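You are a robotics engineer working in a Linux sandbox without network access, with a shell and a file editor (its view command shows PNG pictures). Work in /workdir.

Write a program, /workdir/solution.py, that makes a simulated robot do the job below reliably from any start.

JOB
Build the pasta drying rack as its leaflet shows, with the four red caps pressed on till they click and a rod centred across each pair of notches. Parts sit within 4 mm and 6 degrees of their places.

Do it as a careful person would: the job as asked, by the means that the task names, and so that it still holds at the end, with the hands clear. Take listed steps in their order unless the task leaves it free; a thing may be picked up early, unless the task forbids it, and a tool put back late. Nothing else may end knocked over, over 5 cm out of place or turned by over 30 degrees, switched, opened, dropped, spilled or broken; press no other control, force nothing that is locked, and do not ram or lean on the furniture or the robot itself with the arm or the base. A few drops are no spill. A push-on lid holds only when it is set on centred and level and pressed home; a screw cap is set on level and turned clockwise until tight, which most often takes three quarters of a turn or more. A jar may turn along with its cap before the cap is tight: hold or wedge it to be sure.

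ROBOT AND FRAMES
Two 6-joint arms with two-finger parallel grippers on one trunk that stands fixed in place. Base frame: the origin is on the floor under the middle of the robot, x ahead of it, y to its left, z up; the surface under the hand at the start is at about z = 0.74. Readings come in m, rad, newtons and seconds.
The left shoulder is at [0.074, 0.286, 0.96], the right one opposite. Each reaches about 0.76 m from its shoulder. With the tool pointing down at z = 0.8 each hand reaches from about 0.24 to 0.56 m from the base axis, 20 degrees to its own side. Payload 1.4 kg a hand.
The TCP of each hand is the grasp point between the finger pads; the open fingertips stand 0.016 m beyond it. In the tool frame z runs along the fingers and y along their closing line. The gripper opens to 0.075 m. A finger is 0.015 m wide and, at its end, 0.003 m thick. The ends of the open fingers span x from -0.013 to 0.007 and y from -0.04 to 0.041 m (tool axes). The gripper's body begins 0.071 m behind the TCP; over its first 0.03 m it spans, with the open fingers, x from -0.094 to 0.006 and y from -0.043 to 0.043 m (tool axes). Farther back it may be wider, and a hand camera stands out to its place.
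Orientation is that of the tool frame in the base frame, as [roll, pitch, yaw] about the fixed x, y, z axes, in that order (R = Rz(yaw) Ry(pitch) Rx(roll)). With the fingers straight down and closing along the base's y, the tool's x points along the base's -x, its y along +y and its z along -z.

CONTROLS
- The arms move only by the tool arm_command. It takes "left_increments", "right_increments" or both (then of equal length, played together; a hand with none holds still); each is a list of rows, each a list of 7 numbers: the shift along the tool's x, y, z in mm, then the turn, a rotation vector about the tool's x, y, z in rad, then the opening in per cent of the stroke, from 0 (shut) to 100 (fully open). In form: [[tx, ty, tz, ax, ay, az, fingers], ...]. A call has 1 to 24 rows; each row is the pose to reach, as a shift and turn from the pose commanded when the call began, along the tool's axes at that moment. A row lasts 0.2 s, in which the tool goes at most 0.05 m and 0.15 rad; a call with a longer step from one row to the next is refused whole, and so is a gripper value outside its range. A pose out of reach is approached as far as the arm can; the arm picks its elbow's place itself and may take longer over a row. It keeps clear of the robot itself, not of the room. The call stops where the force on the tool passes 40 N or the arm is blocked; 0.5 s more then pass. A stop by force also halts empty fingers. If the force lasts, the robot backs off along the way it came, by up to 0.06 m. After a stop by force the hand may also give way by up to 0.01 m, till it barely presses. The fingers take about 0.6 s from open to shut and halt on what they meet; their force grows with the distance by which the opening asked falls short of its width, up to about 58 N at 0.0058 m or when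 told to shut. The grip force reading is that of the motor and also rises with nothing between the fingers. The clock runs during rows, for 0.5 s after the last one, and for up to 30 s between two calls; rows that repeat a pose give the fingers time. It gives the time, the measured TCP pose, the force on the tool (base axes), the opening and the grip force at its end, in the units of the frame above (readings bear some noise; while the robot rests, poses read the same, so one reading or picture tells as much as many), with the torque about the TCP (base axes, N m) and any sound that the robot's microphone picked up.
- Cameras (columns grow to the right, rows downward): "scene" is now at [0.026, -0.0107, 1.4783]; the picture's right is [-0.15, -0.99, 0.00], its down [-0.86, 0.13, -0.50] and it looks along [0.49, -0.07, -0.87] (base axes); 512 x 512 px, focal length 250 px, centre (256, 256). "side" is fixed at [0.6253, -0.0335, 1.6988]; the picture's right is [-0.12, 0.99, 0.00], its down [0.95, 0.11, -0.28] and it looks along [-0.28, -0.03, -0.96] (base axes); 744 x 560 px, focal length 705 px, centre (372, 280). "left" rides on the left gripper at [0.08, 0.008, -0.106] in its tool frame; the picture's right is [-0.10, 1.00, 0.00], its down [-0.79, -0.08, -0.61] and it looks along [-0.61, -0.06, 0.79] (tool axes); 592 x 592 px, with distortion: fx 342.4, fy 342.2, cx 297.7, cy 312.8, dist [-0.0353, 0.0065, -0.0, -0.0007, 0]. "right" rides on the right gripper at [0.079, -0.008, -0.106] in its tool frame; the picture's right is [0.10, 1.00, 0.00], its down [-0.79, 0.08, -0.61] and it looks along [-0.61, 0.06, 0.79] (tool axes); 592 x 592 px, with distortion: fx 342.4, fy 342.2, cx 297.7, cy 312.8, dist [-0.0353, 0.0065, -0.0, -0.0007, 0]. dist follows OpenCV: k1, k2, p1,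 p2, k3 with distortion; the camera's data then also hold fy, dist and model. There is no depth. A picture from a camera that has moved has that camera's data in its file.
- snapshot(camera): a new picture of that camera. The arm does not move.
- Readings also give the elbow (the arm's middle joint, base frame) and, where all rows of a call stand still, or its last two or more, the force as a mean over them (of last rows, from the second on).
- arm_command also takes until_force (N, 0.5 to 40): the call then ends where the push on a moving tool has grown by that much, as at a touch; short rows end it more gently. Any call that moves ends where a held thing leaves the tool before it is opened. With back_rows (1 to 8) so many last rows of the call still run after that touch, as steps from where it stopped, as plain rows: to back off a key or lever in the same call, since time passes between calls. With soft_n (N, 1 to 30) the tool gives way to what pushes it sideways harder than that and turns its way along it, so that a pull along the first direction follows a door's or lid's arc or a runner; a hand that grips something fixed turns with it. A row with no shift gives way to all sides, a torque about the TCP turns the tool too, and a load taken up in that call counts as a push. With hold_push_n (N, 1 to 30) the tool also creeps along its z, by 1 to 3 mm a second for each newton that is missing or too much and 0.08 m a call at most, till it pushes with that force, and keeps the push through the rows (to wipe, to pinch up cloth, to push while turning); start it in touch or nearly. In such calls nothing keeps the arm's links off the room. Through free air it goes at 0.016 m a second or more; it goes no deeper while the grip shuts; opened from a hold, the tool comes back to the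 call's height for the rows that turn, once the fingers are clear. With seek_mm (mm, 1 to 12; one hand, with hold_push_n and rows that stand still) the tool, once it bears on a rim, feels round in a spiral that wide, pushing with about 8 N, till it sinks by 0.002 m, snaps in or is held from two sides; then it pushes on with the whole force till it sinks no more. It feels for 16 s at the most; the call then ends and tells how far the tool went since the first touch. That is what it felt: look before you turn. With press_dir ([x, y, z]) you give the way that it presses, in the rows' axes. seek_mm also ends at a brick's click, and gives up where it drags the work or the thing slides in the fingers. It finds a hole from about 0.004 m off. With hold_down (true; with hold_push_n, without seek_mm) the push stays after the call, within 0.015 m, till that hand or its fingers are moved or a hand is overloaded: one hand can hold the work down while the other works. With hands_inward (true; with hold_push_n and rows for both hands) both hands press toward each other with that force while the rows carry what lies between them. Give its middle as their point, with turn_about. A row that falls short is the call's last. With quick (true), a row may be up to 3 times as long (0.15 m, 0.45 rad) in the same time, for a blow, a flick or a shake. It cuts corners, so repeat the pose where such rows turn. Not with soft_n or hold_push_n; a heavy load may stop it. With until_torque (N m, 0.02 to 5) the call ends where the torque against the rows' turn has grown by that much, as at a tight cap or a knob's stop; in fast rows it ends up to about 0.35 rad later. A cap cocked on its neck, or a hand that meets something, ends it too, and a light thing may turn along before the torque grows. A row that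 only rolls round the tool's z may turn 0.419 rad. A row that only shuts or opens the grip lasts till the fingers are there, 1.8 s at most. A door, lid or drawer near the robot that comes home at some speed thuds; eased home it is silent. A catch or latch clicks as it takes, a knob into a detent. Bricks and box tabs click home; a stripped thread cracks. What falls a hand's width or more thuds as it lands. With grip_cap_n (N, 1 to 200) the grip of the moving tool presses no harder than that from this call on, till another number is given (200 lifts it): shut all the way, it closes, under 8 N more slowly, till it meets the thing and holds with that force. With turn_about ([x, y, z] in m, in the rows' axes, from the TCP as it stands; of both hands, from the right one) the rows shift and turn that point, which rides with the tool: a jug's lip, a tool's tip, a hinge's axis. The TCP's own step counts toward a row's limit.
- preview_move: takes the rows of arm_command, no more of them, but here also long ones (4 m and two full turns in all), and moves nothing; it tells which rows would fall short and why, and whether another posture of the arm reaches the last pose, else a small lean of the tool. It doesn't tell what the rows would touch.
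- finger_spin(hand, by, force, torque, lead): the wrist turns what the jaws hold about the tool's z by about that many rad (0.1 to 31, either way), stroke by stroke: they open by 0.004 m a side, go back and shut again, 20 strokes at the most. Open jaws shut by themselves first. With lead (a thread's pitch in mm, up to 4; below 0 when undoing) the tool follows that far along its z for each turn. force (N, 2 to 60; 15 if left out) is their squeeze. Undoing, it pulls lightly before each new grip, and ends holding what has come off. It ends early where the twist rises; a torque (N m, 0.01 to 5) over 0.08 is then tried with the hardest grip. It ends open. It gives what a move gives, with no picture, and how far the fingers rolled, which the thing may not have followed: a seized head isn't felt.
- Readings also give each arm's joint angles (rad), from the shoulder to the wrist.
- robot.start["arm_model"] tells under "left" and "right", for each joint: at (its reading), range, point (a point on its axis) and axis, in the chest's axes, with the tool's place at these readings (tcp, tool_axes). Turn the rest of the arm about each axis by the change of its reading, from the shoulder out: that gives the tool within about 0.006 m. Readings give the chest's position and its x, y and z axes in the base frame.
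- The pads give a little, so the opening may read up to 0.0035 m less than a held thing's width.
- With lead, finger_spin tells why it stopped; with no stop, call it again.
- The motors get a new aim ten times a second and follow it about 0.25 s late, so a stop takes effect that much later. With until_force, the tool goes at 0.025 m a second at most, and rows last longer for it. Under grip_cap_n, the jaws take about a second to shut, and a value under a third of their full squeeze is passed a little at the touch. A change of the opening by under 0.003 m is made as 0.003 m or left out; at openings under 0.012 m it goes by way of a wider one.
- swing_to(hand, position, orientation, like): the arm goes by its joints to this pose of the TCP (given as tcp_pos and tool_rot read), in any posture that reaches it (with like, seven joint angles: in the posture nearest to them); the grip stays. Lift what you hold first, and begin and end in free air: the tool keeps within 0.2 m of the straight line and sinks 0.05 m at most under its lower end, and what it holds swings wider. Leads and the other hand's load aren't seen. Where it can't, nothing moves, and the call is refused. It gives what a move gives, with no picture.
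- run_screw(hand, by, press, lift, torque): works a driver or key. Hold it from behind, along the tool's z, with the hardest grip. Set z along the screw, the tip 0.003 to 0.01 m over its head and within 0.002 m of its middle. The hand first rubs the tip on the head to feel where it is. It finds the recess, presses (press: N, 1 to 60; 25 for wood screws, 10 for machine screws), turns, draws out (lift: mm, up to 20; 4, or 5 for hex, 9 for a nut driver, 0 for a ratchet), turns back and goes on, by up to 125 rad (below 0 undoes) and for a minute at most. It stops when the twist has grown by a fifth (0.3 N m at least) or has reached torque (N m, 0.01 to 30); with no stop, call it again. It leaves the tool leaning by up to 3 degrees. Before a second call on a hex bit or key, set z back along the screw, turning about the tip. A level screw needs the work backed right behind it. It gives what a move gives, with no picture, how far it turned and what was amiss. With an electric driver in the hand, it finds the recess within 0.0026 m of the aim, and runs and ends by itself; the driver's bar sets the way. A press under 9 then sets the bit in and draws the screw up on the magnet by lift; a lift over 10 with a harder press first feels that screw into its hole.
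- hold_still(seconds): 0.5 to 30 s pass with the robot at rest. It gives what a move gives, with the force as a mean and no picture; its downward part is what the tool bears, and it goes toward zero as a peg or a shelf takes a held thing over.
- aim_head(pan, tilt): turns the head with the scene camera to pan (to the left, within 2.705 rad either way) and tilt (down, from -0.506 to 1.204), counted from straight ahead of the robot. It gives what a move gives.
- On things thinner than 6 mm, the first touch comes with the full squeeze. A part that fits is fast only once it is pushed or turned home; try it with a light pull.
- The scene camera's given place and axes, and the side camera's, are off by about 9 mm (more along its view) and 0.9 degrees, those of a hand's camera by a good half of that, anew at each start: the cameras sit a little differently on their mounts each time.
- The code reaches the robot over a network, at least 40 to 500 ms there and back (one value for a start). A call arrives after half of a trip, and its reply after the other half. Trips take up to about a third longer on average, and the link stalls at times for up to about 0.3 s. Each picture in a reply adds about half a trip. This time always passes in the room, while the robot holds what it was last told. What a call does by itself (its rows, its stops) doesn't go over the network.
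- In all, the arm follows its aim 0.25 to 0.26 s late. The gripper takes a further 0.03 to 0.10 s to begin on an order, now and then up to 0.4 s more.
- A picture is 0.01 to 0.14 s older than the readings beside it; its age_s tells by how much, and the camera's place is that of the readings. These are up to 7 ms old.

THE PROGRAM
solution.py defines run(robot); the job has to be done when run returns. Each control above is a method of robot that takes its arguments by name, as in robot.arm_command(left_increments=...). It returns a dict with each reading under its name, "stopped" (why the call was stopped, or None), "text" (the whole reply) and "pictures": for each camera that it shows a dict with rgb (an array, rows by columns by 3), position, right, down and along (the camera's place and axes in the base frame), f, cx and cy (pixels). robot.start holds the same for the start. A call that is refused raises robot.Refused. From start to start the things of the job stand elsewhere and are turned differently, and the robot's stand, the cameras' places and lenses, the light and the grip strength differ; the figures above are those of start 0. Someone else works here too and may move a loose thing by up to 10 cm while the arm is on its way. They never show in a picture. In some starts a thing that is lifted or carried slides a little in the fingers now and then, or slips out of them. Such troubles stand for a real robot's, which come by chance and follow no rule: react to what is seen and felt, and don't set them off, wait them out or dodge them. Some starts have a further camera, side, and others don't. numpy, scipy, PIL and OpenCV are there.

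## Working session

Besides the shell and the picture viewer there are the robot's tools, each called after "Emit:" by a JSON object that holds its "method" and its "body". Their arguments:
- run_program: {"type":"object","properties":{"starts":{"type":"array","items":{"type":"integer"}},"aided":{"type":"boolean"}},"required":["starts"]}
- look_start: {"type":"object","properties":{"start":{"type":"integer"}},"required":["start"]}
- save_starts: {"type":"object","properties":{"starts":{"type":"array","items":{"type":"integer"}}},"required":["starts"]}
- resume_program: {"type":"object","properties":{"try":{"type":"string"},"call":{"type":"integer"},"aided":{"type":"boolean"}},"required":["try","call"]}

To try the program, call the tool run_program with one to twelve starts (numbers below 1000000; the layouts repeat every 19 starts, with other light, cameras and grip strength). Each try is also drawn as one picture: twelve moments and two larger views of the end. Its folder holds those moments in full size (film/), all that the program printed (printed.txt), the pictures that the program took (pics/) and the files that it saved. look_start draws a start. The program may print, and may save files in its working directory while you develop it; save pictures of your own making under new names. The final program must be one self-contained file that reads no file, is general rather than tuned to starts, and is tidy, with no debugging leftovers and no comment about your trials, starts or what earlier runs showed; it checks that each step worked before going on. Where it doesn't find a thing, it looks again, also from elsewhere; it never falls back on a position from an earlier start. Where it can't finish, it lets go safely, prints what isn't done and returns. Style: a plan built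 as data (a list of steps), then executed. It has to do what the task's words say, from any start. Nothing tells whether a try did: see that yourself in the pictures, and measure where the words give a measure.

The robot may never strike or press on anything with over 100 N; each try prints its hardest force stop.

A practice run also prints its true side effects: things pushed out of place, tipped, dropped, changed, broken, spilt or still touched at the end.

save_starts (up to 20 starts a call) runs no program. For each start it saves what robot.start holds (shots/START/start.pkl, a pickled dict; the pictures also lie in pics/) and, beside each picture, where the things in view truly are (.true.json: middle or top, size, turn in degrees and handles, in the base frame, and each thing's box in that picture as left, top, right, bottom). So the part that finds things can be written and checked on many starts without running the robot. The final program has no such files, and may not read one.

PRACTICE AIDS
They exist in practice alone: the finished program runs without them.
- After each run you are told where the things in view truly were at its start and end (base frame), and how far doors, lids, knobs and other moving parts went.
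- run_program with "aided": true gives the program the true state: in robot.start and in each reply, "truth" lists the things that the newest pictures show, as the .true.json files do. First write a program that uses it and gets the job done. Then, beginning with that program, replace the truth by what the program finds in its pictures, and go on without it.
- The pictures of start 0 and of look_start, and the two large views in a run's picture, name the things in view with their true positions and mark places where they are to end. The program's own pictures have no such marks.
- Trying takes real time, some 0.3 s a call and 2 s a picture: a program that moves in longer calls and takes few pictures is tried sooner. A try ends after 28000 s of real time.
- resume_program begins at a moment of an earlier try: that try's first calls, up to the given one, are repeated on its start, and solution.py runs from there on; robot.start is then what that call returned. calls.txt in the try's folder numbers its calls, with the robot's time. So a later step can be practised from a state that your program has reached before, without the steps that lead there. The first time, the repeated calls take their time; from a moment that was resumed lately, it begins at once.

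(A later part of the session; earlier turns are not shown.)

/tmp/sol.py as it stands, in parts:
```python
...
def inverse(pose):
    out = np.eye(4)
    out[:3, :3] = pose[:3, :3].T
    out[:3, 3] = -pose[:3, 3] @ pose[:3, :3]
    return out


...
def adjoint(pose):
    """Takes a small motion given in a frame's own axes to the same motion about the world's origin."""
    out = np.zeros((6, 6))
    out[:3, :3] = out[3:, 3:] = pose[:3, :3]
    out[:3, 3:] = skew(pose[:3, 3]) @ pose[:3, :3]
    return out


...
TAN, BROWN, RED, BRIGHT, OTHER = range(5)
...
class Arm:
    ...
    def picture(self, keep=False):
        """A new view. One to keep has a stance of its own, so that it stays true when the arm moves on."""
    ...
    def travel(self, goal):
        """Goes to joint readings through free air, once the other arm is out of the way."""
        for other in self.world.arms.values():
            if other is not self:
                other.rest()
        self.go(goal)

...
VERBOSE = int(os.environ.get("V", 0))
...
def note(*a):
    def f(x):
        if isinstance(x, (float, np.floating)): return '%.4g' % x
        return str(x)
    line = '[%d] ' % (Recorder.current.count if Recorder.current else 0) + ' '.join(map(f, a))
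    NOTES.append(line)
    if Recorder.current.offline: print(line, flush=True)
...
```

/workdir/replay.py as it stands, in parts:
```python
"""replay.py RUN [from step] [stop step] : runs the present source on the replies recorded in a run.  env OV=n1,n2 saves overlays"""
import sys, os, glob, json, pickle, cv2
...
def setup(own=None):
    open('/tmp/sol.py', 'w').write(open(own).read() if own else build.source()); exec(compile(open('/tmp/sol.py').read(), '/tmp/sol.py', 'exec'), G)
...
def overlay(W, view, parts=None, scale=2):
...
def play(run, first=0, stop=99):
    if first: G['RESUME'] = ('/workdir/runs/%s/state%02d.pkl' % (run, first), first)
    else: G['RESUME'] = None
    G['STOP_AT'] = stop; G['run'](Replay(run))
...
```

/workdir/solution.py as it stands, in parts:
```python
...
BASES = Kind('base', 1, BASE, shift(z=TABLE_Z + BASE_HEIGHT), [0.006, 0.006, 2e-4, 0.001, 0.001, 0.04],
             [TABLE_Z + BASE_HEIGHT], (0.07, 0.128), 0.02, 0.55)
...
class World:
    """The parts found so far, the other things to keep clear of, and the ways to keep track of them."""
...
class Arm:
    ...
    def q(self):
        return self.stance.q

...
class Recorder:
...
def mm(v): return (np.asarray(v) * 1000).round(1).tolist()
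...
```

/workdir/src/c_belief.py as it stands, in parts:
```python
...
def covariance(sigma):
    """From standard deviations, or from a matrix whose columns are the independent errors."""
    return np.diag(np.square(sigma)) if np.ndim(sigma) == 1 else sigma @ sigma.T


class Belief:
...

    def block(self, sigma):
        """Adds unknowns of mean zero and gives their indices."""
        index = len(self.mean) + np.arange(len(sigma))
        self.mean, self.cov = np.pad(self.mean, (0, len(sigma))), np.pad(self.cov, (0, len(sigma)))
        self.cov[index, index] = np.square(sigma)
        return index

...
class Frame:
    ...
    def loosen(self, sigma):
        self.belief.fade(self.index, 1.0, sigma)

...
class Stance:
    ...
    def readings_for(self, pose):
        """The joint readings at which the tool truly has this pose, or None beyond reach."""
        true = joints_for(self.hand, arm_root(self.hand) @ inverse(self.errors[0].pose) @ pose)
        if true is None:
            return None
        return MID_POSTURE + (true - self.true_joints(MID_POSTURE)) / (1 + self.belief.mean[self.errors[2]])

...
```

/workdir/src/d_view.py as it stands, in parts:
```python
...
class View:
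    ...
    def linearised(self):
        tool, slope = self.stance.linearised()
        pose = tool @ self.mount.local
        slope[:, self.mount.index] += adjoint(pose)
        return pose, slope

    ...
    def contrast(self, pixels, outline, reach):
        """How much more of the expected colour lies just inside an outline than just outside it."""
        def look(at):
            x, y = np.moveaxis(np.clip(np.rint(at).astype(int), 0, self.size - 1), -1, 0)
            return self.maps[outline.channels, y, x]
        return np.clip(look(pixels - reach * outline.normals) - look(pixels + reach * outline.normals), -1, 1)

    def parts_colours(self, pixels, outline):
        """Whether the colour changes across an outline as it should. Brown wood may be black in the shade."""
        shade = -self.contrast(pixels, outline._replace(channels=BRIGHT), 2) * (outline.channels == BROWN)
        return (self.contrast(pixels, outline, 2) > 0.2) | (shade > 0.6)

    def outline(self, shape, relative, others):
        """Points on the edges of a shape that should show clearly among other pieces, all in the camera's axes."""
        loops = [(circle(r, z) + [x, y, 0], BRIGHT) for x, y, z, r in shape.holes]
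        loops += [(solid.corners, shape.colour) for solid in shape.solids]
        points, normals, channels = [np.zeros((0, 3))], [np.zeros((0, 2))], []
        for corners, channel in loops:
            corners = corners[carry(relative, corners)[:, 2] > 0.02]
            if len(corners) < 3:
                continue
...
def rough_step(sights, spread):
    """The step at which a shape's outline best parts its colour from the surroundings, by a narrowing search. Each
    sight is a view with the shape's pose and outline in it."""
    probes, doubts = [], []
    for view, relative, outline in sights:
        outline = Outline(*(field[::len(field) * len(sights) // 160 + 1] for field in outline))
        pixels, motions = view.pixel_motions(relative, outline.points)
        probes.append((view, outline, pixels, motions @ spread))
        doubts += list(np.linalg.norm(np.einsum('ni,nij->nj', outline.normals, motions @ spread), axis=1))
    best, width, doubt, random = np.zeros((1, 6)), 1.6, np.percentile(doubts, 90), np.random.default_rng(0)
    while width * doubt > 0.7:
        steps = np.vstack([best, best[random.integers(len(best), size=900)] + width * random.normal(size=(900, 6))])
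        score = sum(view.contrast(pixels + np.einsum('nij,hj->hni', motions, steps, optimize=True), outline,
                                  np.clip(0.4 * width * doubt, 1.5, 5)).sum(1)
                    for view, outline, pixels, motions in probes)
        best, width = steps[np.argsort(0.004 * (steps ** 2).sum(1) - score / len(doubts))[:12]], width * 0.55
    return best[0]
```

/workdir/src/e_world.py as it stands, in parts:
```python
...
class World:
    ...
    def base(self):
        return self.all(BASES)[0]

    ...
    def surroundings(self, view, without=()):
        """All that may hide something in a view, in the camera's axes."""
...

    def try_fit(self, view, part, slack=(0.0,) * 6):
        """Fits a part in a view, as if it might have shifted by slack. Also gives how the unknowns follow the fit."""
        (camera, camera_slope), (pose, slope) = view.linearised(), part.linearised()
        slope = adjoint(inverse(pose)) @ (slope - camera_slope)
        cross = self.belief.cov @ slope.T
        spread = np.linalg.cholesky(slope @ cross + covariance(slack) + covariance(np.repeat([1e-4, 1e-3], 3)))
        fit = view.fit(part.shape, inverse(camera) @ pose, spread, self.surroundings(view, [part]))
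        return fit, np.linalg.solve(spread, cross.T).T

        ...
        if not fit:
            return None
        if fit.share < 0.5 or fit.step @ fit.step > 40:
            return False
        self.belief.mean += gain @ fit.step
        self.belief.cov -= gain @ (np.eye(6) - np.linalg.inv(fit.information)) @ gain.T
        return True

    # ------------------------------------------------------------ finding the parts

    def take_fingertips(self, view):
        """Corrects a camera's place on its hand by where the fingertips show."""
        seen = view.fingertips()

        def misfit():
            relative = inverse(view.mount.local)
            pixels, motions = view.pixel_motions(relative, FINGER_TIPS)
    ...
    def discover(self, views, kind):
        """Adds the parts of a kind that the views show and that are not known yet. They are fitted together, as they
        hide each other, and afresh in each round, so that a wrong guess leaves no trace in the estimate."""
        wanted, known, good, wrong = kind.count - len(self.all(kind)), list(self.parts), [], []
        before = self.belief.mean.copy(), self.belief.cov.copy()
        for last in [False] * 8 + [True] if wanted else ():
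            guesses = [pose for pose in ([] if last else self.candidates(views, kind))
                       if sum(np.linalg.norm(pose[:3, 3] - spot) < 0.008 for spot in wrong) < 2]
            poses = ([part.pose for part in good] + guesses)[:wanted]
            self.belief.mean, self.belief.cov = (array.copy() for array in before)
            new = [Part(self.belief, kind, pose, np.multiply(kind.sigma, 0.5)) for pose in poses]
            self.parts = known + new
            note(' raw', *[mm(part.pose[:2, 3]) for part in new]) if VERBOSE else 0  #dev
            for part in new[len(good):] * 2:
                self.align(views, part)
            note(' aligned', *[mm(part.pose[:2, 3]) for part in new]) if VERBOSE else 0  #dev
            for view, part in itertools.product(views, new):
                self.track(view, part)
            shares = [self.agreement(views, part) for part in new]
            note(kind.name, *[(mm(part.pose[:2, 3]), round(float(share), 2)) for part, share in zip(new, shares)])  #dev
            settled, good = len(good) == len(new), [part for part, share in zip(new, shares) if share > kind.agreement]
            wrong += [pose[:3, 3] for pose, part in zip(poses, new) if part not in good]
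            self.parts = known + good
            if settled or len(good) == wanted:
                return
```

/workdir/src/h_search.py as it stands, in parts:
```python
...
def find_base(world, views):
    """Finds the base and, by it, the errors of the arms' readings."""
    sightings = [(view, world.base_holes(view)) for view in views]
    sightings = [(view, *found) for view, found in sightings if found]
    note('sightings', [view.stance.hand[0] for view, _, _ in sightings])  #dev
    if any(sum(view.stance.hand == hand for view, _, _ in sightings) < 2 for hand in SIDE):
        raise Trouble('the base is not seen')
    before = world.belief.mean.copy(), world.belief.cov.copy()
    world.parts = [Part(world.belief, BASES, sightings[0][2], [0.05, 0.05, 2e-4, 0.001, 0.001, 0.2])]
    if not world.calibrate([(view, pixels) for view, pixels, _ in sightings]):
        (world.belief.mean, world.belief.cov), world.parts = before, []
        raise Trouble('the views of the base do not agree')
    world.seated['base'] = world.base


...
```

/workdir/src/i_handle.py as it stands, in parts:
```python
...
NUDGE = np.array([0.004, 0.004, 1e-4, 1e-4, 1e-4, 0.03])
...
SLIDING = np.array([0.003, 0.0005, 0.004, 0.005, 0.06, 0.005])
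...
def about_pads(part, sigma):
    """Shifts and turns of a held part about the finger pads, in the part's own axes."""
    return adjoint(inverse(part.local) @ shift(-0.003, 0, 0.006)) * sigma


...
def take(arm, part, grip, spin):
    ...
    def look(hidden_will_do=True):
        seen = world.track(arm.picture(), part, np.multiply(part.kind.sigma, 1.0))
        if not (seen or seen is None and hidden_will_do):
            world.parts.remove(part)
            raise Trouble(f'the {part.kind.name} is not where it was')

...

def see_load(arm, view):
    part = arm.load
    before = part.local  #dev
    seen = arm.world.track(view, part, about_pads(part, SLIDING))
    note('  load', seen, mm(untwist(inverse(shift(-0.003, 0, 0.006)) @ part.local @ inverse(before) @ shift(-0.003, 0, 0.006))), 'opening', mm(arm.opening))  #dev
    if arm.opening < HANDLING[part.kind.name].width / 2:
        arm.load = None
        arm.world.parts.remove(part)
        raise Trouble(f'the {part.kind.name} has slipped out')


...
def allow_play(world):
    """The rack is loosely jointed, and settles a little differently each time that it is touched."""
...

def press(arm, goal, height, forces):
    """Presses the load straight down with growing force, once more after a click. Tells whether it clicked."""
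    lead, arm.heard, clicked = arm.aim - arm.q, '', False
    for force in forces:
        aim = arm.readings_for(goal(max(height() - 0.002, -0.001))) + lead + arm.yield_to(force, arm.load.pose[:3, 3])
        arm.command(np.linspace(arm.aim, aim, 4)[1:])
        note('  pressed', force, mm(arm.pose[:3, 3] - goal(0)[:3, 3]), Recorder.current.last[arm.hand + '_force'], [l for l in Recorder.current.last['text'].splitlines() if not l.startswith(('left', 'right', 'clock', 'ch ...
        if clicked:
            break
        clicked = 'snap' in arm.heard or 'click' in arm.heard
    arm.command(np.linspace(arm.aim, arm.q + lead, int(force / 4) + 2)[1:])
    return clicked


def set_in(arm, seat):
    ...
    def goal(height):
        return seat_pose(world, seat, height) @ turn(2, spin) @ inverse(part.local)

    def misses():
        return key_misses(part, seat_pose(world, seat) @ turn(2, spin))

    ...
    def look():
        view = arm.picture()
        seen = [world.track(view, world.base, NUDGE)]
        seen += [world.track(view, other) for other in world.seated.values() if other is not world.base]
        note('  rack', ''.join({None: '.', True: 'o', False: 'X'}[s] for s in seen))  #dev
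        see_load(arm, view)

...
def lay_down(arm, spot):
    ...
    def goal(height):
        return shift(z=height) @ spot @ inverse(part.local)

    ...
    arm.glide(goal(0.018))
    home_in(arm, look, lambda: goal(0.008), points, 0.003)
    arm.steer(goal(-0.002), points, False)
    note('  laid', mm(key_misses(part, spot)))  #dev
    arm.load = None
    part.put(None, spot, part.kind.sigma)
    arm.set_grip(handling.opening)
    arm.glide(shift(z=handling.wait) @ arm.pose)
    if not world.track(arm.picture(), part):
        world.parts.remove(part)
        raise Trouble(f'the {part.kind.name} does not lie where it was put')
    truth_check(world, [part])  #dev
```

View /workdir/tmp/m.png

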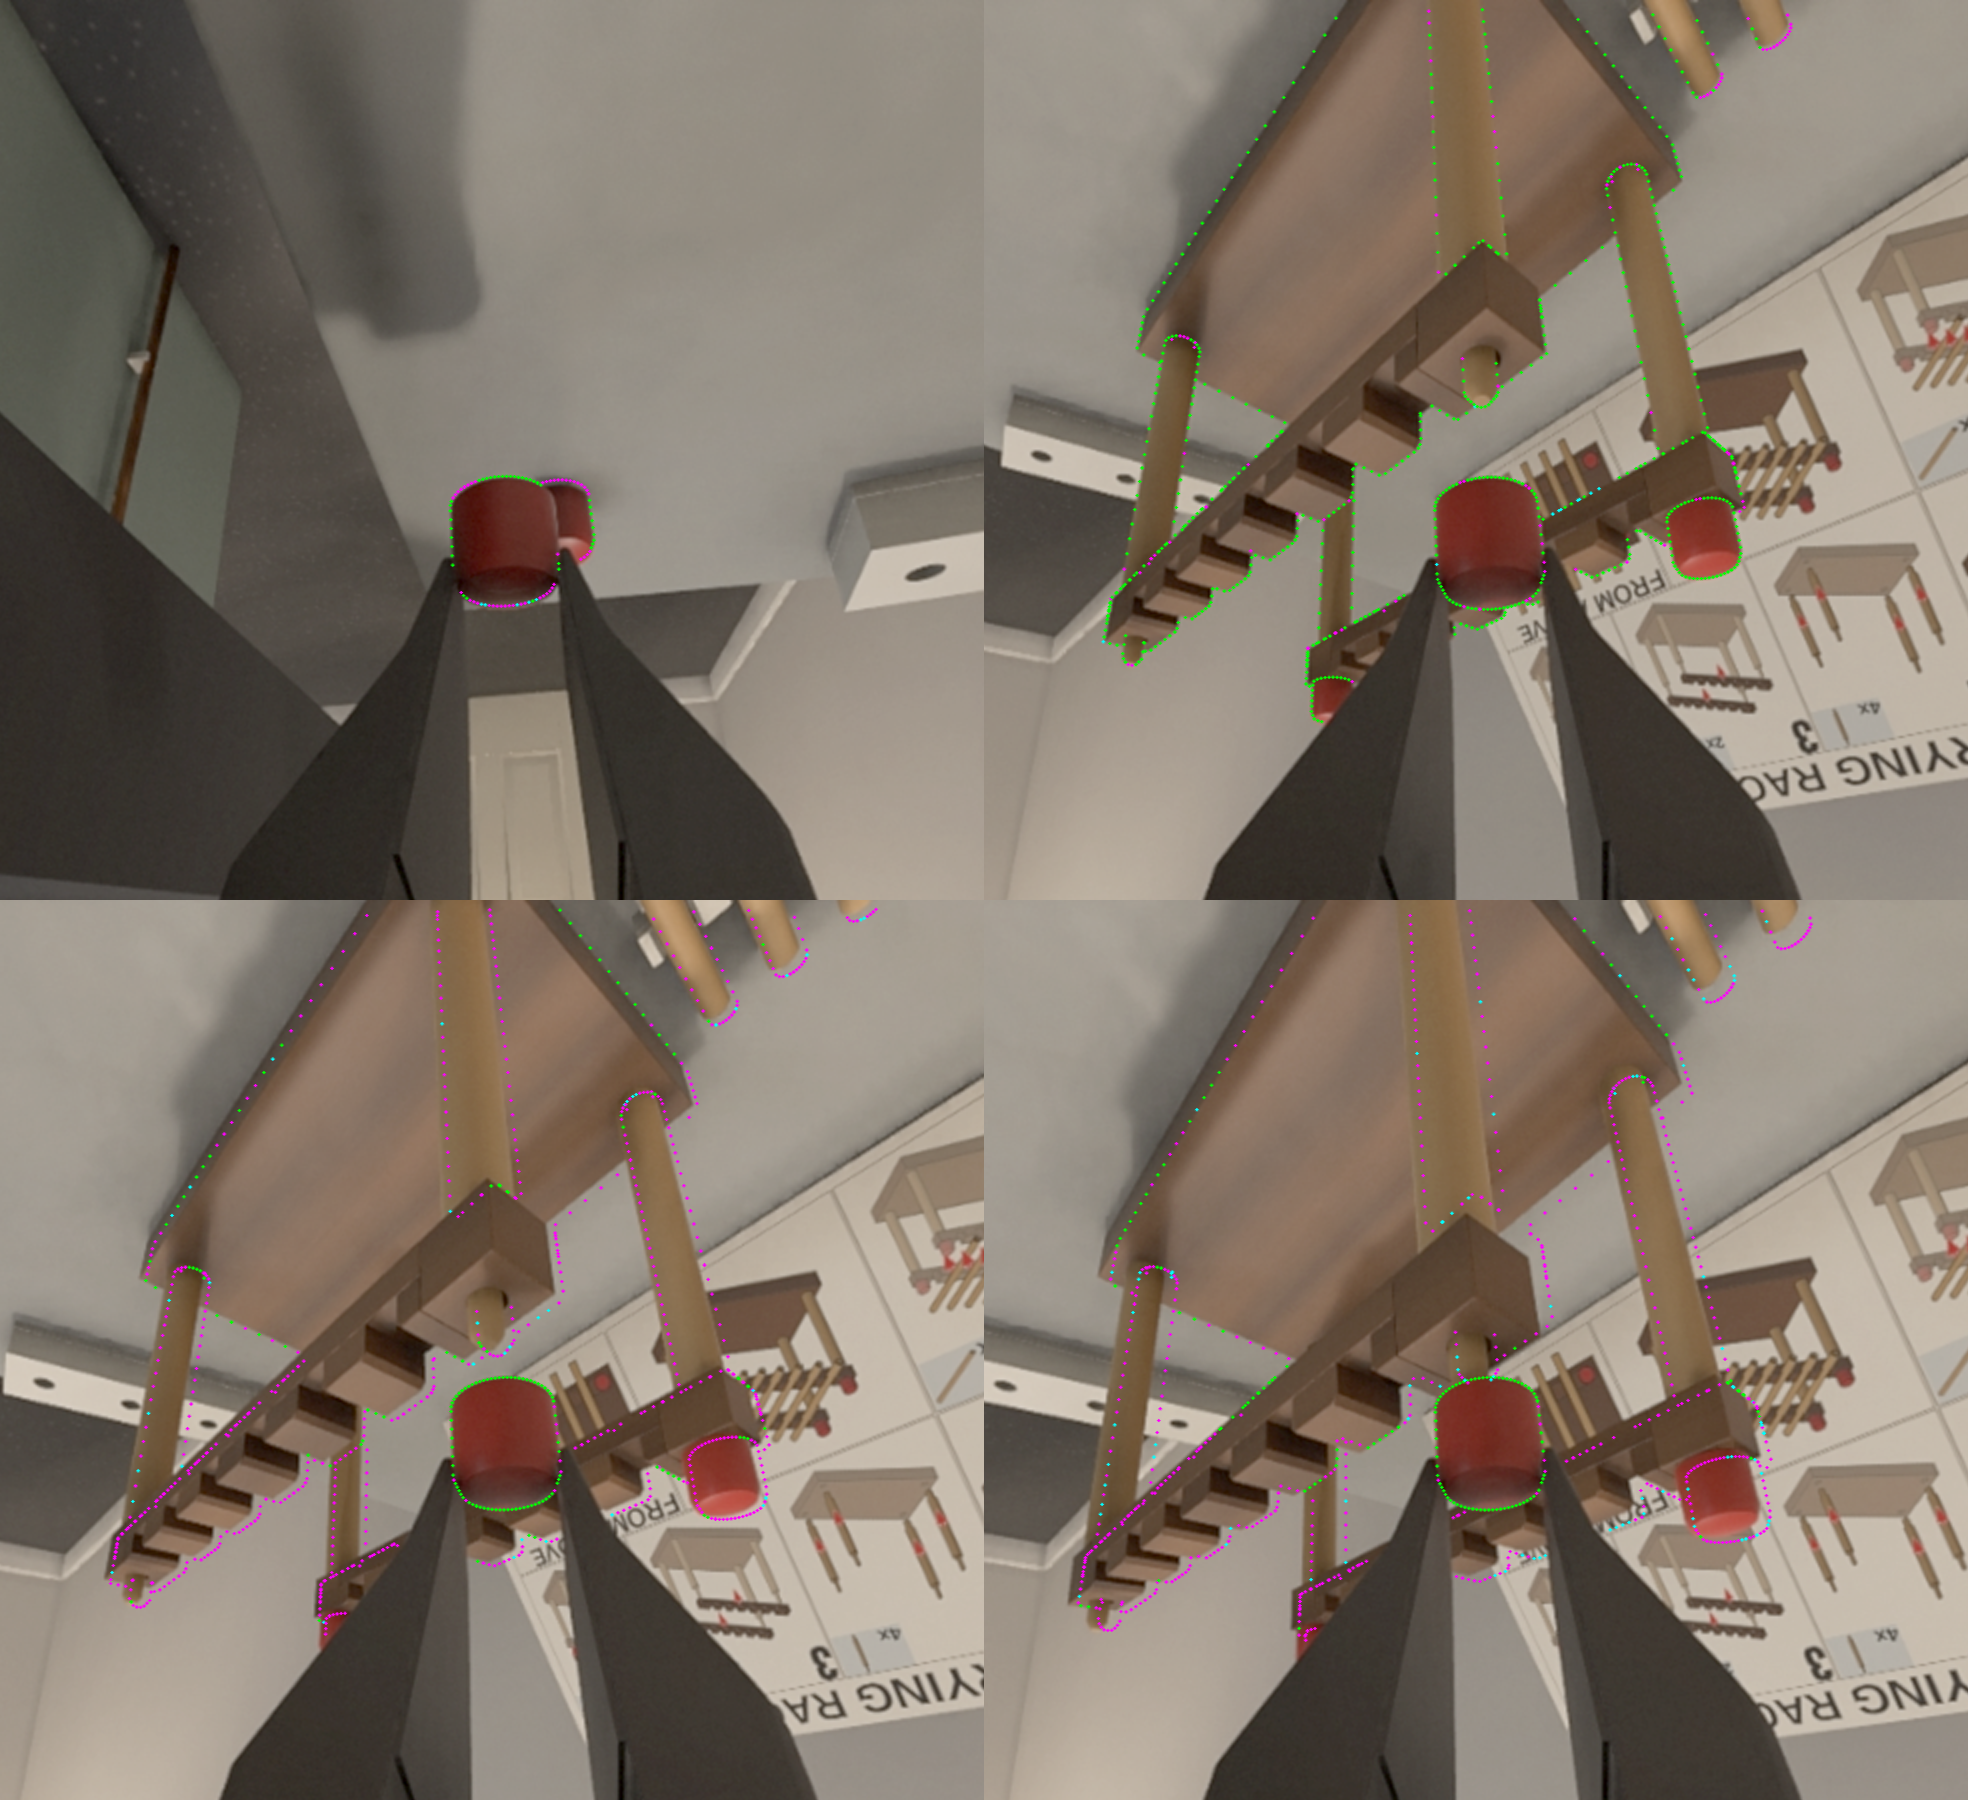

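```bash
cd /workdir && cat > tmp/t3.py <<'E'
import sys,os,pickle; sys.path.insert(0,'/workdir'); import replay,cv2; replay.setup('/workdir/runs/020_start0/solution.py'); G=replay.G; globals().update({k:v for k,v in G.items() if k!='__name__'})
G['note']=lambda *a:None
tf=World.try_fit
def f(self,view,part,slack=(0.0,)*6):
    fit,g=tf(self,view,part,slack); n=Recorder.current.count
    if n in (444,446) and fit:
        print(n,part.kind.name,np.any(slack),fit.step.round(1),fit.matched,round(fit.share,2), 'q',view.stance.q.round(4), mm(self.belief.mean[view.stance.play]), mm((g@fit.step)[view.stance.play]))
    if n==446 and part.kind is BASES and not np.any(slack) and not hasattr(self,'done'):
        self.done=1
        cv2.imwrite('/workdir/tmp/m.png',replay.overlay(self,view,scale=3)[:1400])
        for p in self.parts:
            fit2,g2=tf(self,view,p)
            if fit2: print('   alone',p.kind.name,fit2.step.round(1),fit2.matched,round(fit2.share,2),mm((g2@fit2.step)[view.stance.play]))
    return fit,g
World.try_fit=f
replay.play('020_start0',9,12)
E
python3 tmp/t3.py
```

```text
444 base False [ 1.7  0.9  0.3 -0.   0.  -0.1] 62 0.98 q [ 0.6176  0.2862  1.415   0.9438  1.5156 -0.0843] [-0.0, -0.0, -0.0, 0.0, 0.0, -0.0] [4.2, 0.5, 0.5, 0.3, -1.1, 0.2]
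444 base True [ 1.   0.3  0.1 -0.7  0.1  0.5] 35 0.51 q [ 0.6176  0.2862  1.415   0.9438  1.5156 -0.0843] [-0.0, -0.0, -0.0, 0.0, 0.0, -0.0] [0.9, 0.1, 0.2, 0.4, 0.4, -0.4]
444 post False [-0.2 -0.2  0.3  0.1 -0.3  0. ] 59 0.89 q [ 0.6176  0.2862  1.415   0.9438  1.5156 -0.0843] [4.2, 0.5, 0.5, 0.3, -1.1, 0.2] [-0.2, -0.1, 0.0, 0.1, -0.2, 0.1]
444 post False [-0.2 -0.1 -0.   0.4 -0.8 -0. ] 21 1.0 q [ 0.6176  0.2862  1.415   0.9438  1.5156 -0.0843] [4.0, 0.4, 0.5, 0.3, -1.3, 0.3] [-0.1, 0.1, -0.0, -0.0, -0.1, 0.1]
444 post False [ 3.   0.4  0.6  1.1 -1.4 -0.5] 48 0.91 q [ 0.6176  0.2862  1.415   0.9438  1.5156 -0.0843] [3.9, 0.5, 0.5, 0.3, -1.4, 0.4] [0.2, -0.5, 0.1, 0.4, 0.2, 1.4]
444 post False [-1.2 -0.1 -0.4 -0.6 -0.1  0.1] 55 0.85 q [ 0.6176  0.2862  1.415   0.9438  1.5156 -0.0843] [4.0, 0.1, 0.6, 0.6, -1.2, 1.8] [-0.2, 0.3, -0.0, -0.3, -0.1, 0.3]
444 rail False [ 0.7  0.   2.  -0.8 -0.   1. ] 108 0.86 q [ 0.6176  0.2862  1.415   0.9438  1.5156 -0.0843] [3.9, 0.4, 0.6, 0.4, -1.3, 2.1] [-0.1, 0.9, -0.0, -0.6, -0.2, -0.1]
444 rail False [ 1.6  1.3  1.1 -0.8 -0.   1. ] 163 0.92 q [ 0.6176  0.2862  1.415   0.9438  1.5156 -0.0843] [3.7, 1.3, 0.5, -0.3, -1.5, 2.0] [0.2, 0.2, 0.1, -0.2, 0.3, 0.0]
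444 cap False [ 0.9 -1.2  1.6 -0.7  0.5  0.1] 54 0.98 q [ 0.6176  0.2862  1.415   0.9438  1.5156 -0.0843] [4.0, 1.5, 0.6, -0.5, -1.3, 2.0] [-0.3, 0.0, 0.2, -0.2, -0.3, -0.1]
444 cap False [-0.4 -1.5  3.   0.4  0.1  0. ] 20 0.95 q [ 0.6176  0.2862  1.415   0.9438  1.5156 -0.0843] [3.7, 1.5, 0.7, -0.6, -1.6, 1.9] [0.2, 0.6, -0.3, -0.2, 0.2, -0.0]
444 cap False [ 1.5  0.1  2.9 -0.   0.2  0.1] 61 0.79 q [ 0.6176  0.2862  1.415   0.9438  1.5156 -0.0843] [3.9, 2.1, 0.5, -0.8, -1.4, 1.9] [-0.0, -0.0, 0.0, -0.0, -0.0, -0.0]
444 cap True [ 0.5  0.4  0.4 -0.5 -0.   0.2] 69 0.85 q [ 0.6176  0.2862  1.415   0.9438  1.5156 -0.0843] [3.9, 2.1, 0.5, -0.8, -1.4, 1.9] [-0.0, -0.0, 0.0, 0.0, -0.0, 0.0]
444 cap False [ 0.5  0.4  0.4 -0.5 -0.   0.2] 69 0.85 q [ 0.6176  0.2862  1.415   0.9438  1.5156 -0.0843] [3.9, 2.1, 0.5, -0.8, -1.4, 1.9] [-0.0, -0.0, 0.0, 0.0, -0.0, 0.0]
446 base False [ 1.7 -0.7 -0.7  0.9 -0.3 -1. ] 35 0.51 q [ 0.6231  0.3099  1.4388  0.9116  1.5271 -0.0896] [2.7, 0.6, 0.1, -0.1, -0.7, 1.2] [0.4, -0.2, 1.5, 2.1, -1.0, 1.0]
   alone base [ 1.7 -0.7 -0.7  0.9 -0.3 -1. ] 35 0.51 [0.4, -0.2, 1.5, 2.1, -1.0, 1.0]
   alone rail [-1.5 -0.7  0.1  0.6 -0.1 -0.2] 105 0.87 [-2.9, 0.1, -0.2, -0.4, 0.3, 0.4]
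   alone rail [-1.3 -0.7 -0.   0.3 -0.2 -0.5] 167 0.93 [-2.6, -0.0, -0.2, -0.2, 0.4, 0.4]
   alone cap [-1.6 -0.5  0.  -0.3 -0.   0.2] 53 0.95 [-2.8, 0.0, 0.2, 0.2, 0.7, 0.0]
   alone cap [ 0.7 -0.2  1.1 -0.2 -0.2  0.1] 75 0.91 [0.0, -0.0, 0.0, 0.0, -0.0, 0.0]
   alone rod [ 0.3 -1.6 -0.6  0.2  0.1 -0. ] 31 1.0 [-2.6, -0.3, -0.1, 0.1, 1.1, -0.3]
   alone rod [ 0.8 -1.9 -0.9  0.   0.1  0. ] 23 1.0 [-3.0, -0.7, -0.5, -0.1, 1.4, -0.7]
   alone post [-1.4 -0.5 -0.4 -0.3 -1.1 -0. ] 59 0.87 [-2.9, -0.4, -0.3, 0.2, 0.3, 0.3]
   alone post [-1.5 -0.  -0.1  0.1 -0.7  0. ] 51 0.86 [-2.7, -0.2, -0.1, -0.0, 0.5, 0.1]
   alone post [-1.4 -0.9  0.1  0.4 -0.7 -0. ] 19 1.0 [-3.0, 0.1, -0.1, -0.1, 0.5, 0.3]
   alone post [-0.8 -0.4 -0.2  0.  -1.8 -0.3] 59 0.91 [-2.3, -0.0, 0.0, 0.3, -0.3, 0.4]
446 base True [ 0.8 -0.3 -0.7  0.2  0.1 -0.2] 36 0.53 q [ 0.6231  0.3099  1.4388  0.9116  1.5271 -0.0896] [2.7, 0.6, 0.1, -0.1, -0.7, 1.2] [0.1, -0.6, -0.4, -0.2, -0.2, 0.0]
446 post False [-6.2 -4.4  1.1  0.4 -3.5  0.1] 47 0.72 q [ 0.6231  0.3099  1.4388  0.9116  1.5271 -0.0896] [3.0, 0.4, 1.6, 2.0, -1.6, 2.2] [-2.6, -2.8, 0.3, 2.6, -1.8, -0.5]
446 post False [0. 0. 0. 0. 0. 0.] 0 0.0 q [ 0.6231  0.3099  1.4388  0.9116  1.5271 -0.0896] [3.0, 0.4, 1.6, 2.0, -1.6, 2.2] [0.0, 0.0, 0.0, 0.0, 0.0, 0.0]
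446 post False [-6.8 -1.6 -1.3 -1.7 -4.2  0.1] 53 0.83 q [ 0.6231  0.3099  1.4388  0.9116  1.5271 -0.0896] [3.0, 0.4, 1.6, 2.0, -1.6, 2.2] [-0.8, -0.5, -1.2, 0.9, -0.3, -4.1]
446 post False [-10.3   0.8  -1.7  -0.4  -3.1   0.3] 38 0.59 q [ 0.6231  0.3099  1.4388  0.9116  1.5271 -0.0896] [3.0, 0.4, 1.6, 2.0, -1.6, 2.2] [-2.2, 4.9, -0.8, -3.8, -1.1, 3.5]
446 rail False [-3.3 -6.7 -6.8 -1.5 -0.7 -1. ] 107 0.88 q [ 0.6231  0.3099  1.4388  0.9116  1.5271 -0.0896] [3.0, 0.4, 1.6, 2.0, -1.6, 2.2] [-2.8, -3.8, -1.1, 4.1, -2.1, 0.7]
446 rail False [-7.6 -5.3 -6.5 -0.8 -0.9  0.2] 156 0.87 q [ 0.6231  0.3099  1.4388  0.9116  1.5271 -0.0896] [3.0, 0.4, 1.6, 2.0, -1.6, 2.2] [-3.9, 0.6, -2.5, 1.8, -3.7, 0.6]
446 cap False [-5.1 -4.7 -4.4 -0.2 -1.7  0. ] 52 0.93 q [ 0.6231  0.3099  1.4388  0.9116  1.5271 -0.0896] [3.0, 0.4, 1.6, 2.0, -1.6, 2.2] [-2.6, -4.4, -0.3, 4.1, -2.2, -0.7]
446 cap False [ 0.7 -0.2  1.1 -0.2 -0.2  0.1] 75 0.91 q [ 0.6231  0.3099  1.4388  0.9116  1.5271 -0.0896] [3.0, 0.4, 1.6, 2.0, -1.6, 2.2] [0.0, -0.0, 0.0, 0.0, -0.0, 0.0]
446 cap True [ 0.2  0.   0.1 -0.2 -0.2  0.1] 77 0.92 q [ 0.6231  0.3099  1.4388  0.9116  1.5271 -0.0896] [3.0, 0.4, 1.6, 2.0, -1.6, 2.2] [0.0, -0.0, 0.0, 0.0, -0.0, 0.0]
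fit the near left cap: the cap does not go in
Not done: fit the near left cap; fit the near right cap; fit the rod 1; fit the rod 2; fit the rod 3; fit the rod 4; fit the rod 5; fit the rod 6
```

View /workdir/tmp/m.png

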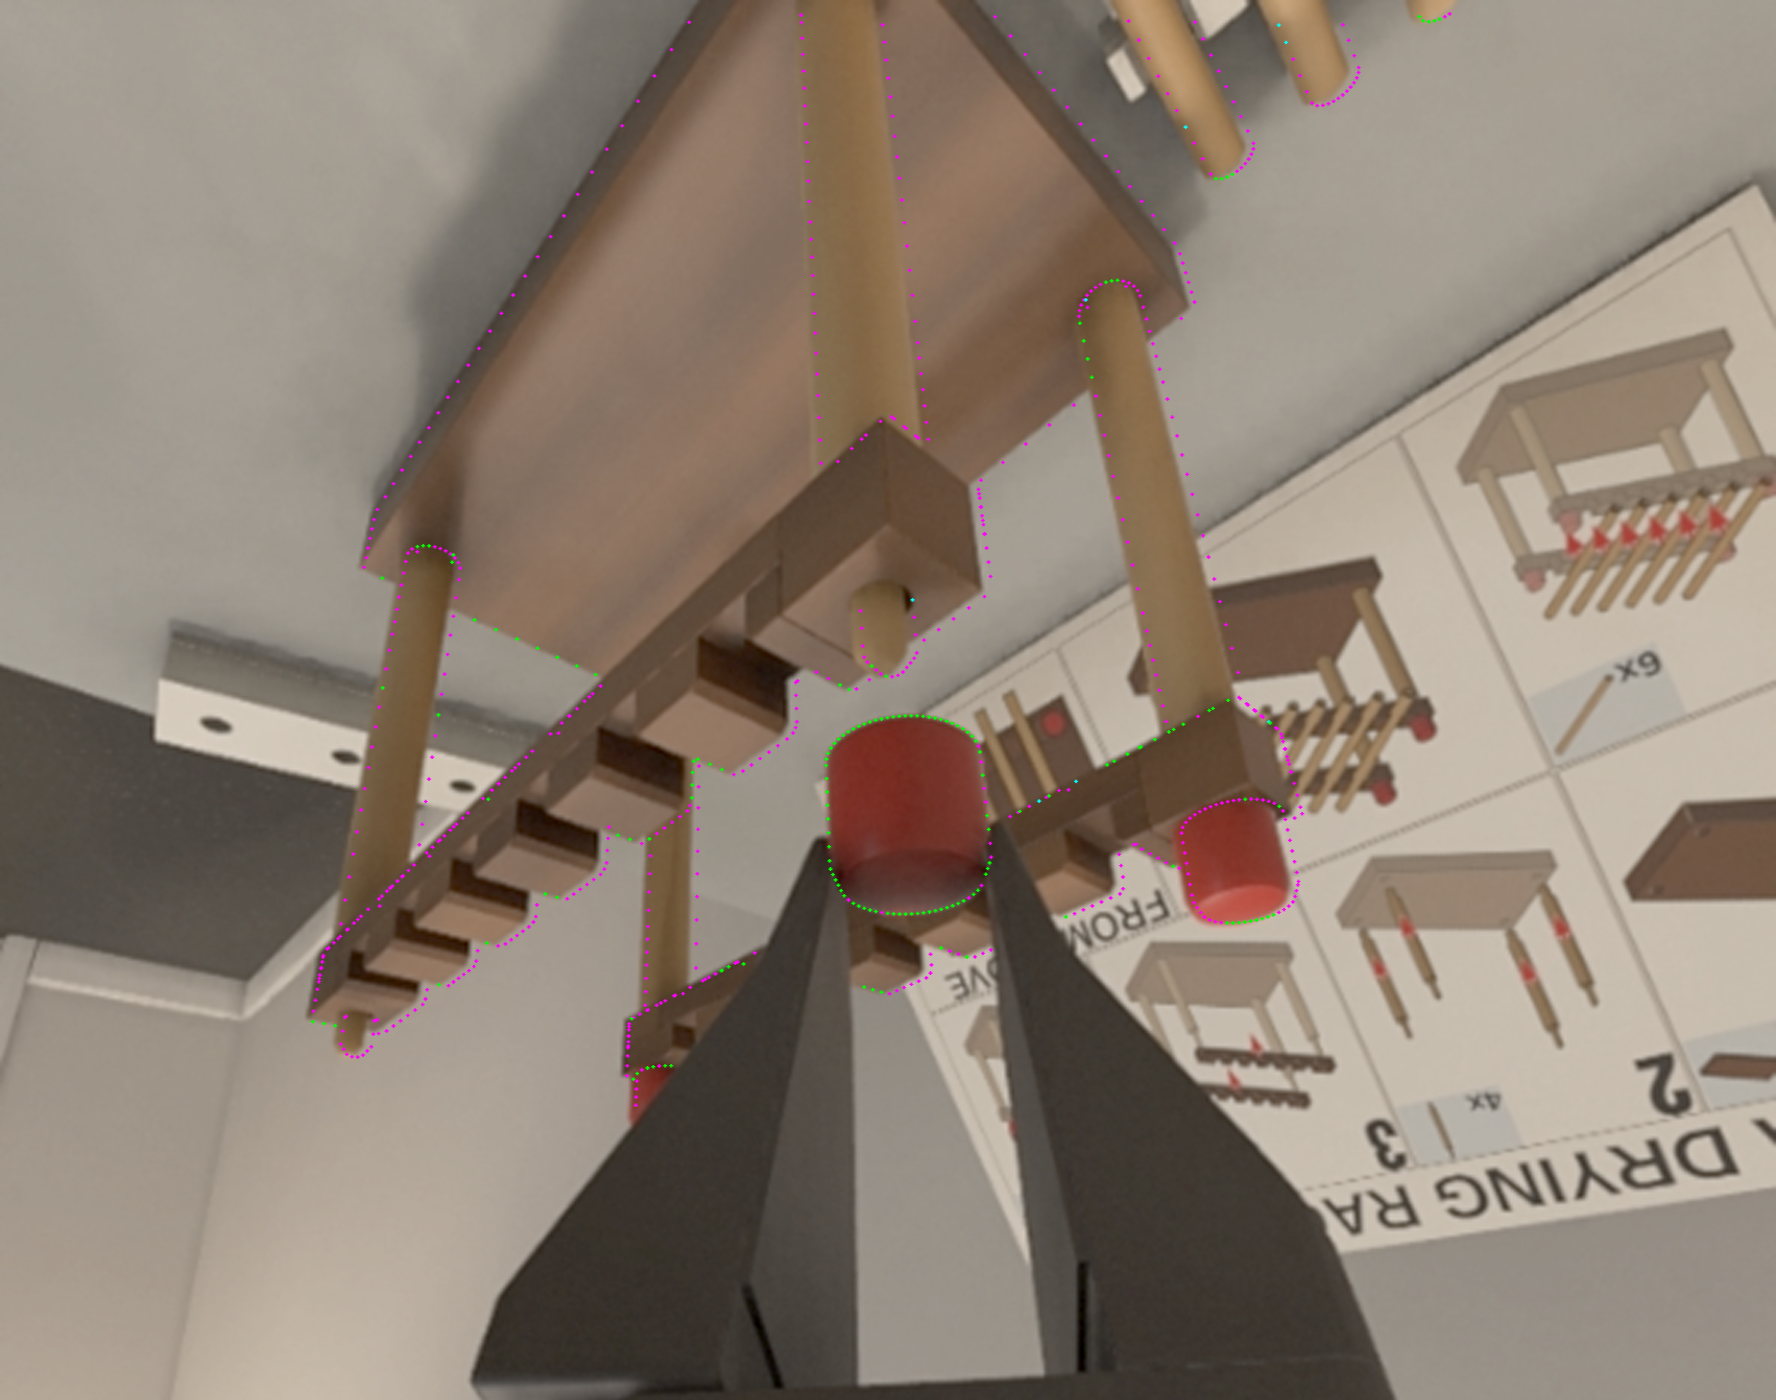

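```bash
cd /workdir && python3 - <<'E'
p='src/c_belief.py'; s=open(p).read()
s=s.replace('''    def block(self, sigma):''','''    def save(self):
        return self.mean.copy(), self.cov.copy()

    def restore(self, saved):
        self.mean, self.cov = (array.copy() for array in saved)

    def block(self, sigma):''',1)
open(p,'w').write(s)

p='src/d_view.py'; s=open(p).read()
a=s.index("    def parts_colours("); b=s.index("    def outline(")
s=s[:a]+'''    def shade(self, pixels, outline, reach):
        """How much darker it is inside an outline of brown wood, which may be black in the shade, than outside."""
        return -self.contrast(pixels, outline._replace(channels=BRIGHT), reach) * (outline.channels == BROWN)

    def parts_colours(self, pixels, outline):
        """Whether the colour changes across an outline as it should."""
        return (self.contrast(pixels, outline, 2) > 0.2) | (self.shade(pixels, outline, 2) > 0.6)

'''+s[b:]
a=s.index("        score = sum(view.contrast("); b=s.index("        best, width = steps[")
s=s[:a]+'''        score, reach = 0.0, np.clip(0.4 * width * doubt, 1.5, 5)
        for view, outline, pixels, motions in probes:
            moved = pixels + np.einsum('nij,hj->hni', motions, steps, optimize=True)
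            score += (view.contrast(moved, outline, reach) + 0.6 * view.shade(moved, outline, reach)).sum(1)
'''+s[b:]
open(p,'w').write(s)

p='src/e_world.py'; s=open(p).read()
a=s.index("    def try_fit("); b=s.index("    # ------------------------------------------------------------ finding the parts")
s=s[:a]+'''    def try_fit(self, view, part):
        """Fits a part in a view. Also gives how the unknowns follow the fit."""
        (camera, camera_slope), (pose, slope) = view.linearised(), part.linearised()
        slope = adjoint(inverse(pose)) @ (slope - camera_slope)
        cross = self.belief.cov @ slope.T
        spread = np.linalg.cholesky(slope @ cross + covariance(np.repeat([1e-4, 1e-3], 3)))
        fit = view.fit(part.shape, inverse(camera) @ pose, spread, self.surroundings(view, [part]))
        return fit, np.linalg.solve(spread, cross.T).T

    def take_in(self, view, parts):
        """Updates the estimate from how some parts show in a view, the clearest first. Gives the fits, by part."""
        if len(parts) > 1:
            fits = [(self.try_fit(view, part)[0], part) for part in parts]
            parts = [part for _, part in sorted(((fit.matched * fit.share ** 4, part) for fit, part in fits if fit),
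                                                key=lambda pair: -pair[0])]
        fits = {}
        for part in parts:
            fit, gain = self.try_fit(view, part)
            if fit and fit.share > 0.5 and fit.step @ fit.step < 40:
                self.belief.mean += gain @ fit.step
                self.belief.cov -= gain @ (np.eye(6) - np.linalg.inv(fit.information)) @ gain.T
                fits[part] = fit
            elif fit:
                fits[part] = fit._replace(matched=0, share=0.0)
        return fits

    def track(self, view, parts, *doubts):
        """Follows some parts in a view. Each doubt is a function that lets them have shifted; it is taken up where
        that explains the view better. Tells for each part that is in sight whether it is there."""
        before, best = self.belief.save(), None
        for doubt in (None, *doubts):
            self.belief.restore(before)
            if doubt:
                doubt()
            fits = self.take_in(view, parts)
            matched = sum(fit.matched for fit in fits.values())
            share = matched / max(sum(len(fit.outline.points) for fit in fits.values()), 1)
            note('   track', doubt is not None, round(share, 2), [(p.kind.name, f.matched, round(f.share, 2)) for p, f in fits.items()]) if VERBOSE else 0  #dev
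            if not best or share > best[0] + 0.03 and matched > best[1] + 4:
                best = share, matched, fits, self.belief.save()
            if share > 0.88 and len(fits) > 1:
                break
        self.belief.restore(best[3])
        return {part: fit.matched > 0 for part, fit in best[2].items()}

'''+s[b:]
s=s.replace("before = self.belief.mean.copy(), self.belief.cov.copy()","before = self.belief.save()")
s=s.replace("            self.belief.mean, self.belief.cov = (array.copy() for array in before)\n","            self.belief.restore(before)\n")
s=s.replace("                self.track(view, part)\n","                self.take_in(view, [part])\n")
open(p,'w').write(s)

p='src/h_search.py'; s=open(p).read()
s=s.replace("before = world.belief.mean.copy(), world.belief.cov.copy()","before = world.belief.save()")
s=s.replace("        (world.belief.mean, world.belief.cov), world.parts = before, []\n","        world.belief.restore(before)\n        world.parts = []\n")
open(p,'w').write(s)

p='src/i_handle.py'; s=open(p).read()
s=s.replace("seen = world.track(arm.picture(), part, np.multiply(part.kind.sigma, 1.0))","seen = world.track(arm.picture(), [part], lambda: part.loosen(part.kind.sigma)).get(part)")
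s=s.replace("seen = arm.world.track(view, part, about_pads(part, SLIDING))","seen = arm.world.track(view, [part], lambda: part.loosen(about_pads(part, SLIDING))).get(part)")
a=s.index("        seen = [world.track(view, world.base, NUDGE)]\n"); b=s.index("        see_load(arm, view)\n\n    arm.travel(arm.readings_for(goal(handling.depth")
s=s[:a]+"        see_rack(world, view)\n"+s[b:]
s=s.replace('''def press(arm''','''def see_rack(world, view, *others):
    """Follows the rack, which may have been nudged, in a view."""
    def nudged():
        world.base.loosen(NUDGE)
        allow_play(world)

    parts = [*world.seated.values(), *others]
    seen = world.track(view, parts, nudged)
    note('  rack', ''.join({None: '.', True: 'o', False: 'X'}[seen.get(p)] for p in parts))  #dev
    return seen


def press(arm''')
s=s.replace('''    view = arm.picture()
    seen = [world.track(view, world.base, NUDGE)] + [world.track(view, other) for other in [*world.seated.values(), part][1:]]
    note('  left', seen[-1], mm(misses()))  #dev
''','''    seen = see_rack(world, arm.picture(), part)
    note('  left', seen.get(part), mm(misses()))  #dev
''')
s=s.replace("        world.track(view, world.base, NUDGE)\n","        see_rack(world, view)\n")
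s=s.replace("if not world.track(arm.picture(), part):","if not world.track(arm.picture(), [part]).get(part):")
open(p,'w').write(s)
p='replay.py'; s=open(p).read()
open(p,'w').write(s)
E
grep -n "\.track(" src/*.py; grep "=====" runs/020_start0/notes.txt; python3 build.py resume=020_start0:11
```

```text
src/i_handle.py:59:        seen = world.track(arm.picture(), [part], lambda: part.loosen(part.kind.sigma)).get(part)
src/i_handle.py:88:    seen = arm.world.track(view, [part], lambda: part.loosen(about_pads(part, SLIDING))).get(part)
src/i_handle.py:120:    seen = world.track(view, parts, nudged)
src/i_handle.py:228:    if not world.track(arm.picture(), [part]).get(part):
[336] ===== 9 fit the far left cap clock 454.9 cpu 0.3802
[382] ===== 10 fit the far right cap clock 514.6 cpu 6.594
[424] ===== 11 fit the near left cap clock 568.8 cpu 11.85
[524] ===== 19 end clock 667.8 cpu 27.51
['[424] ===== 11 fit the near left cap clock 568.8 cpu 11.85\n']
1813 lines
```

```bash
cd /workdir && head -3 runs/020_start0/calls.txt | cut -c1-150; tail -2 runs/020_start0/calls.txt | cut -c1-150; grep -n "^424\b" runs/020_start0/calls.txt | cut -c1-150
```

```text
1 0.9 s swing_to
2 1.9 s swing_to
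3 6.1 s arm_command
523 667.8 s arm_command
524 667.9 s snapshot
424:424 568.9 s snapshot
```

Emit:
{"method": "resume_program", "body": {"try": "020_start0", "call": 424, "aided": true}}

```text
start 0: the program ran to its end; ended at 998 s after 309 calls; force stops 0; side effects: none; picture: runs/021_start0/film.png
truly, at the start (base frame, m): rack base middle [0.454, -0.064, 0.754], turned -90.0 degrees; rack post middle [0.373, -0.328, 0.848], turned -80.0 degrees; rack post middle [0.424, -0.318, 0.848], turned -80.0 degrees; rack post middle [0.475, -0.309, 0.848], turned -80.0 degrees; rack post middle [0.526, -0.299, 0.848], turned -80.0 degrees; notched rail middle [0.352, -0.084, 0.751], turned -91.0 degrees; notched rail middle [0.258, -0.04, 0.751], turned -77.0 degrees; drying rod middle [0.418, 0.234, 0.758], turned -95.0 degrees; drying rod middle [0.416, 0.207, 0.758], turned -95.0 degrees; drying rod middle [0.413, 0.18, 0.758], turned -95.0 degrees; drying rod middle [0.411, 0.153, 0.758], turned -95.0 degrees; drying rod middle [0.409, 0.126, 0.758], turned -95.0 degrees; drying rod middle [0.406, 0.099, 0.758], turned -95.0 degrees; post cap middle [0.233, -0.236, 0.75], turned 161.0 degrees; post cap middle [0.282, -0.227, 0.75], turned 61.0 degrees; post cap middle [0.249, -0.303, 0.75], turned 89.0 degrees
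truly, at the end (base frame, m): rack base middle [0.454, -0.064, 0.754], turned -90.0 degrees; rack post middle [0.505, 0.046, 0.849], turned -32.0 degrees; rack post middle [0.506, -0.173, 0.849], turned -79.0 degrees; rack post middle [0.401, 0.046, 0.849], turned -39.0 degrees; rack post middle [0.403, -0.174, 0.849], turned -57.0 degrees; notched rail middle [0.506, -0.063, 0.929], turned -89.0 degrees; notched rail middle [0.402, -0.064, 0.929], turned -90.0 degrees; drying rod middle [0.452, 0.018, 0.935], turned -90.0 degrees; drying rod middle [0.454, -0.014, 0.935], turned -89.0 degrees; drying rod middle [0.452, -0.048, 0.935], turned -90.0 degrees; drying rod middle [0.453, -0.08, 0.935], turned -89.0 degrees; drying rod middle [0.454, -0.113, 0.935], turned -89.0 degrees; drying rod middle [0.455, -0.146, 0.935], turned -89.0 degrees; post cap middle [0.401, 0.046, 0.951], turned -137.0 degrees; post cap middle [0.505, 0.046, 0.951], turned 102.0 degrees; post cap middle [0.403, -0.174, 0.951], turned -174.0 degrees
```

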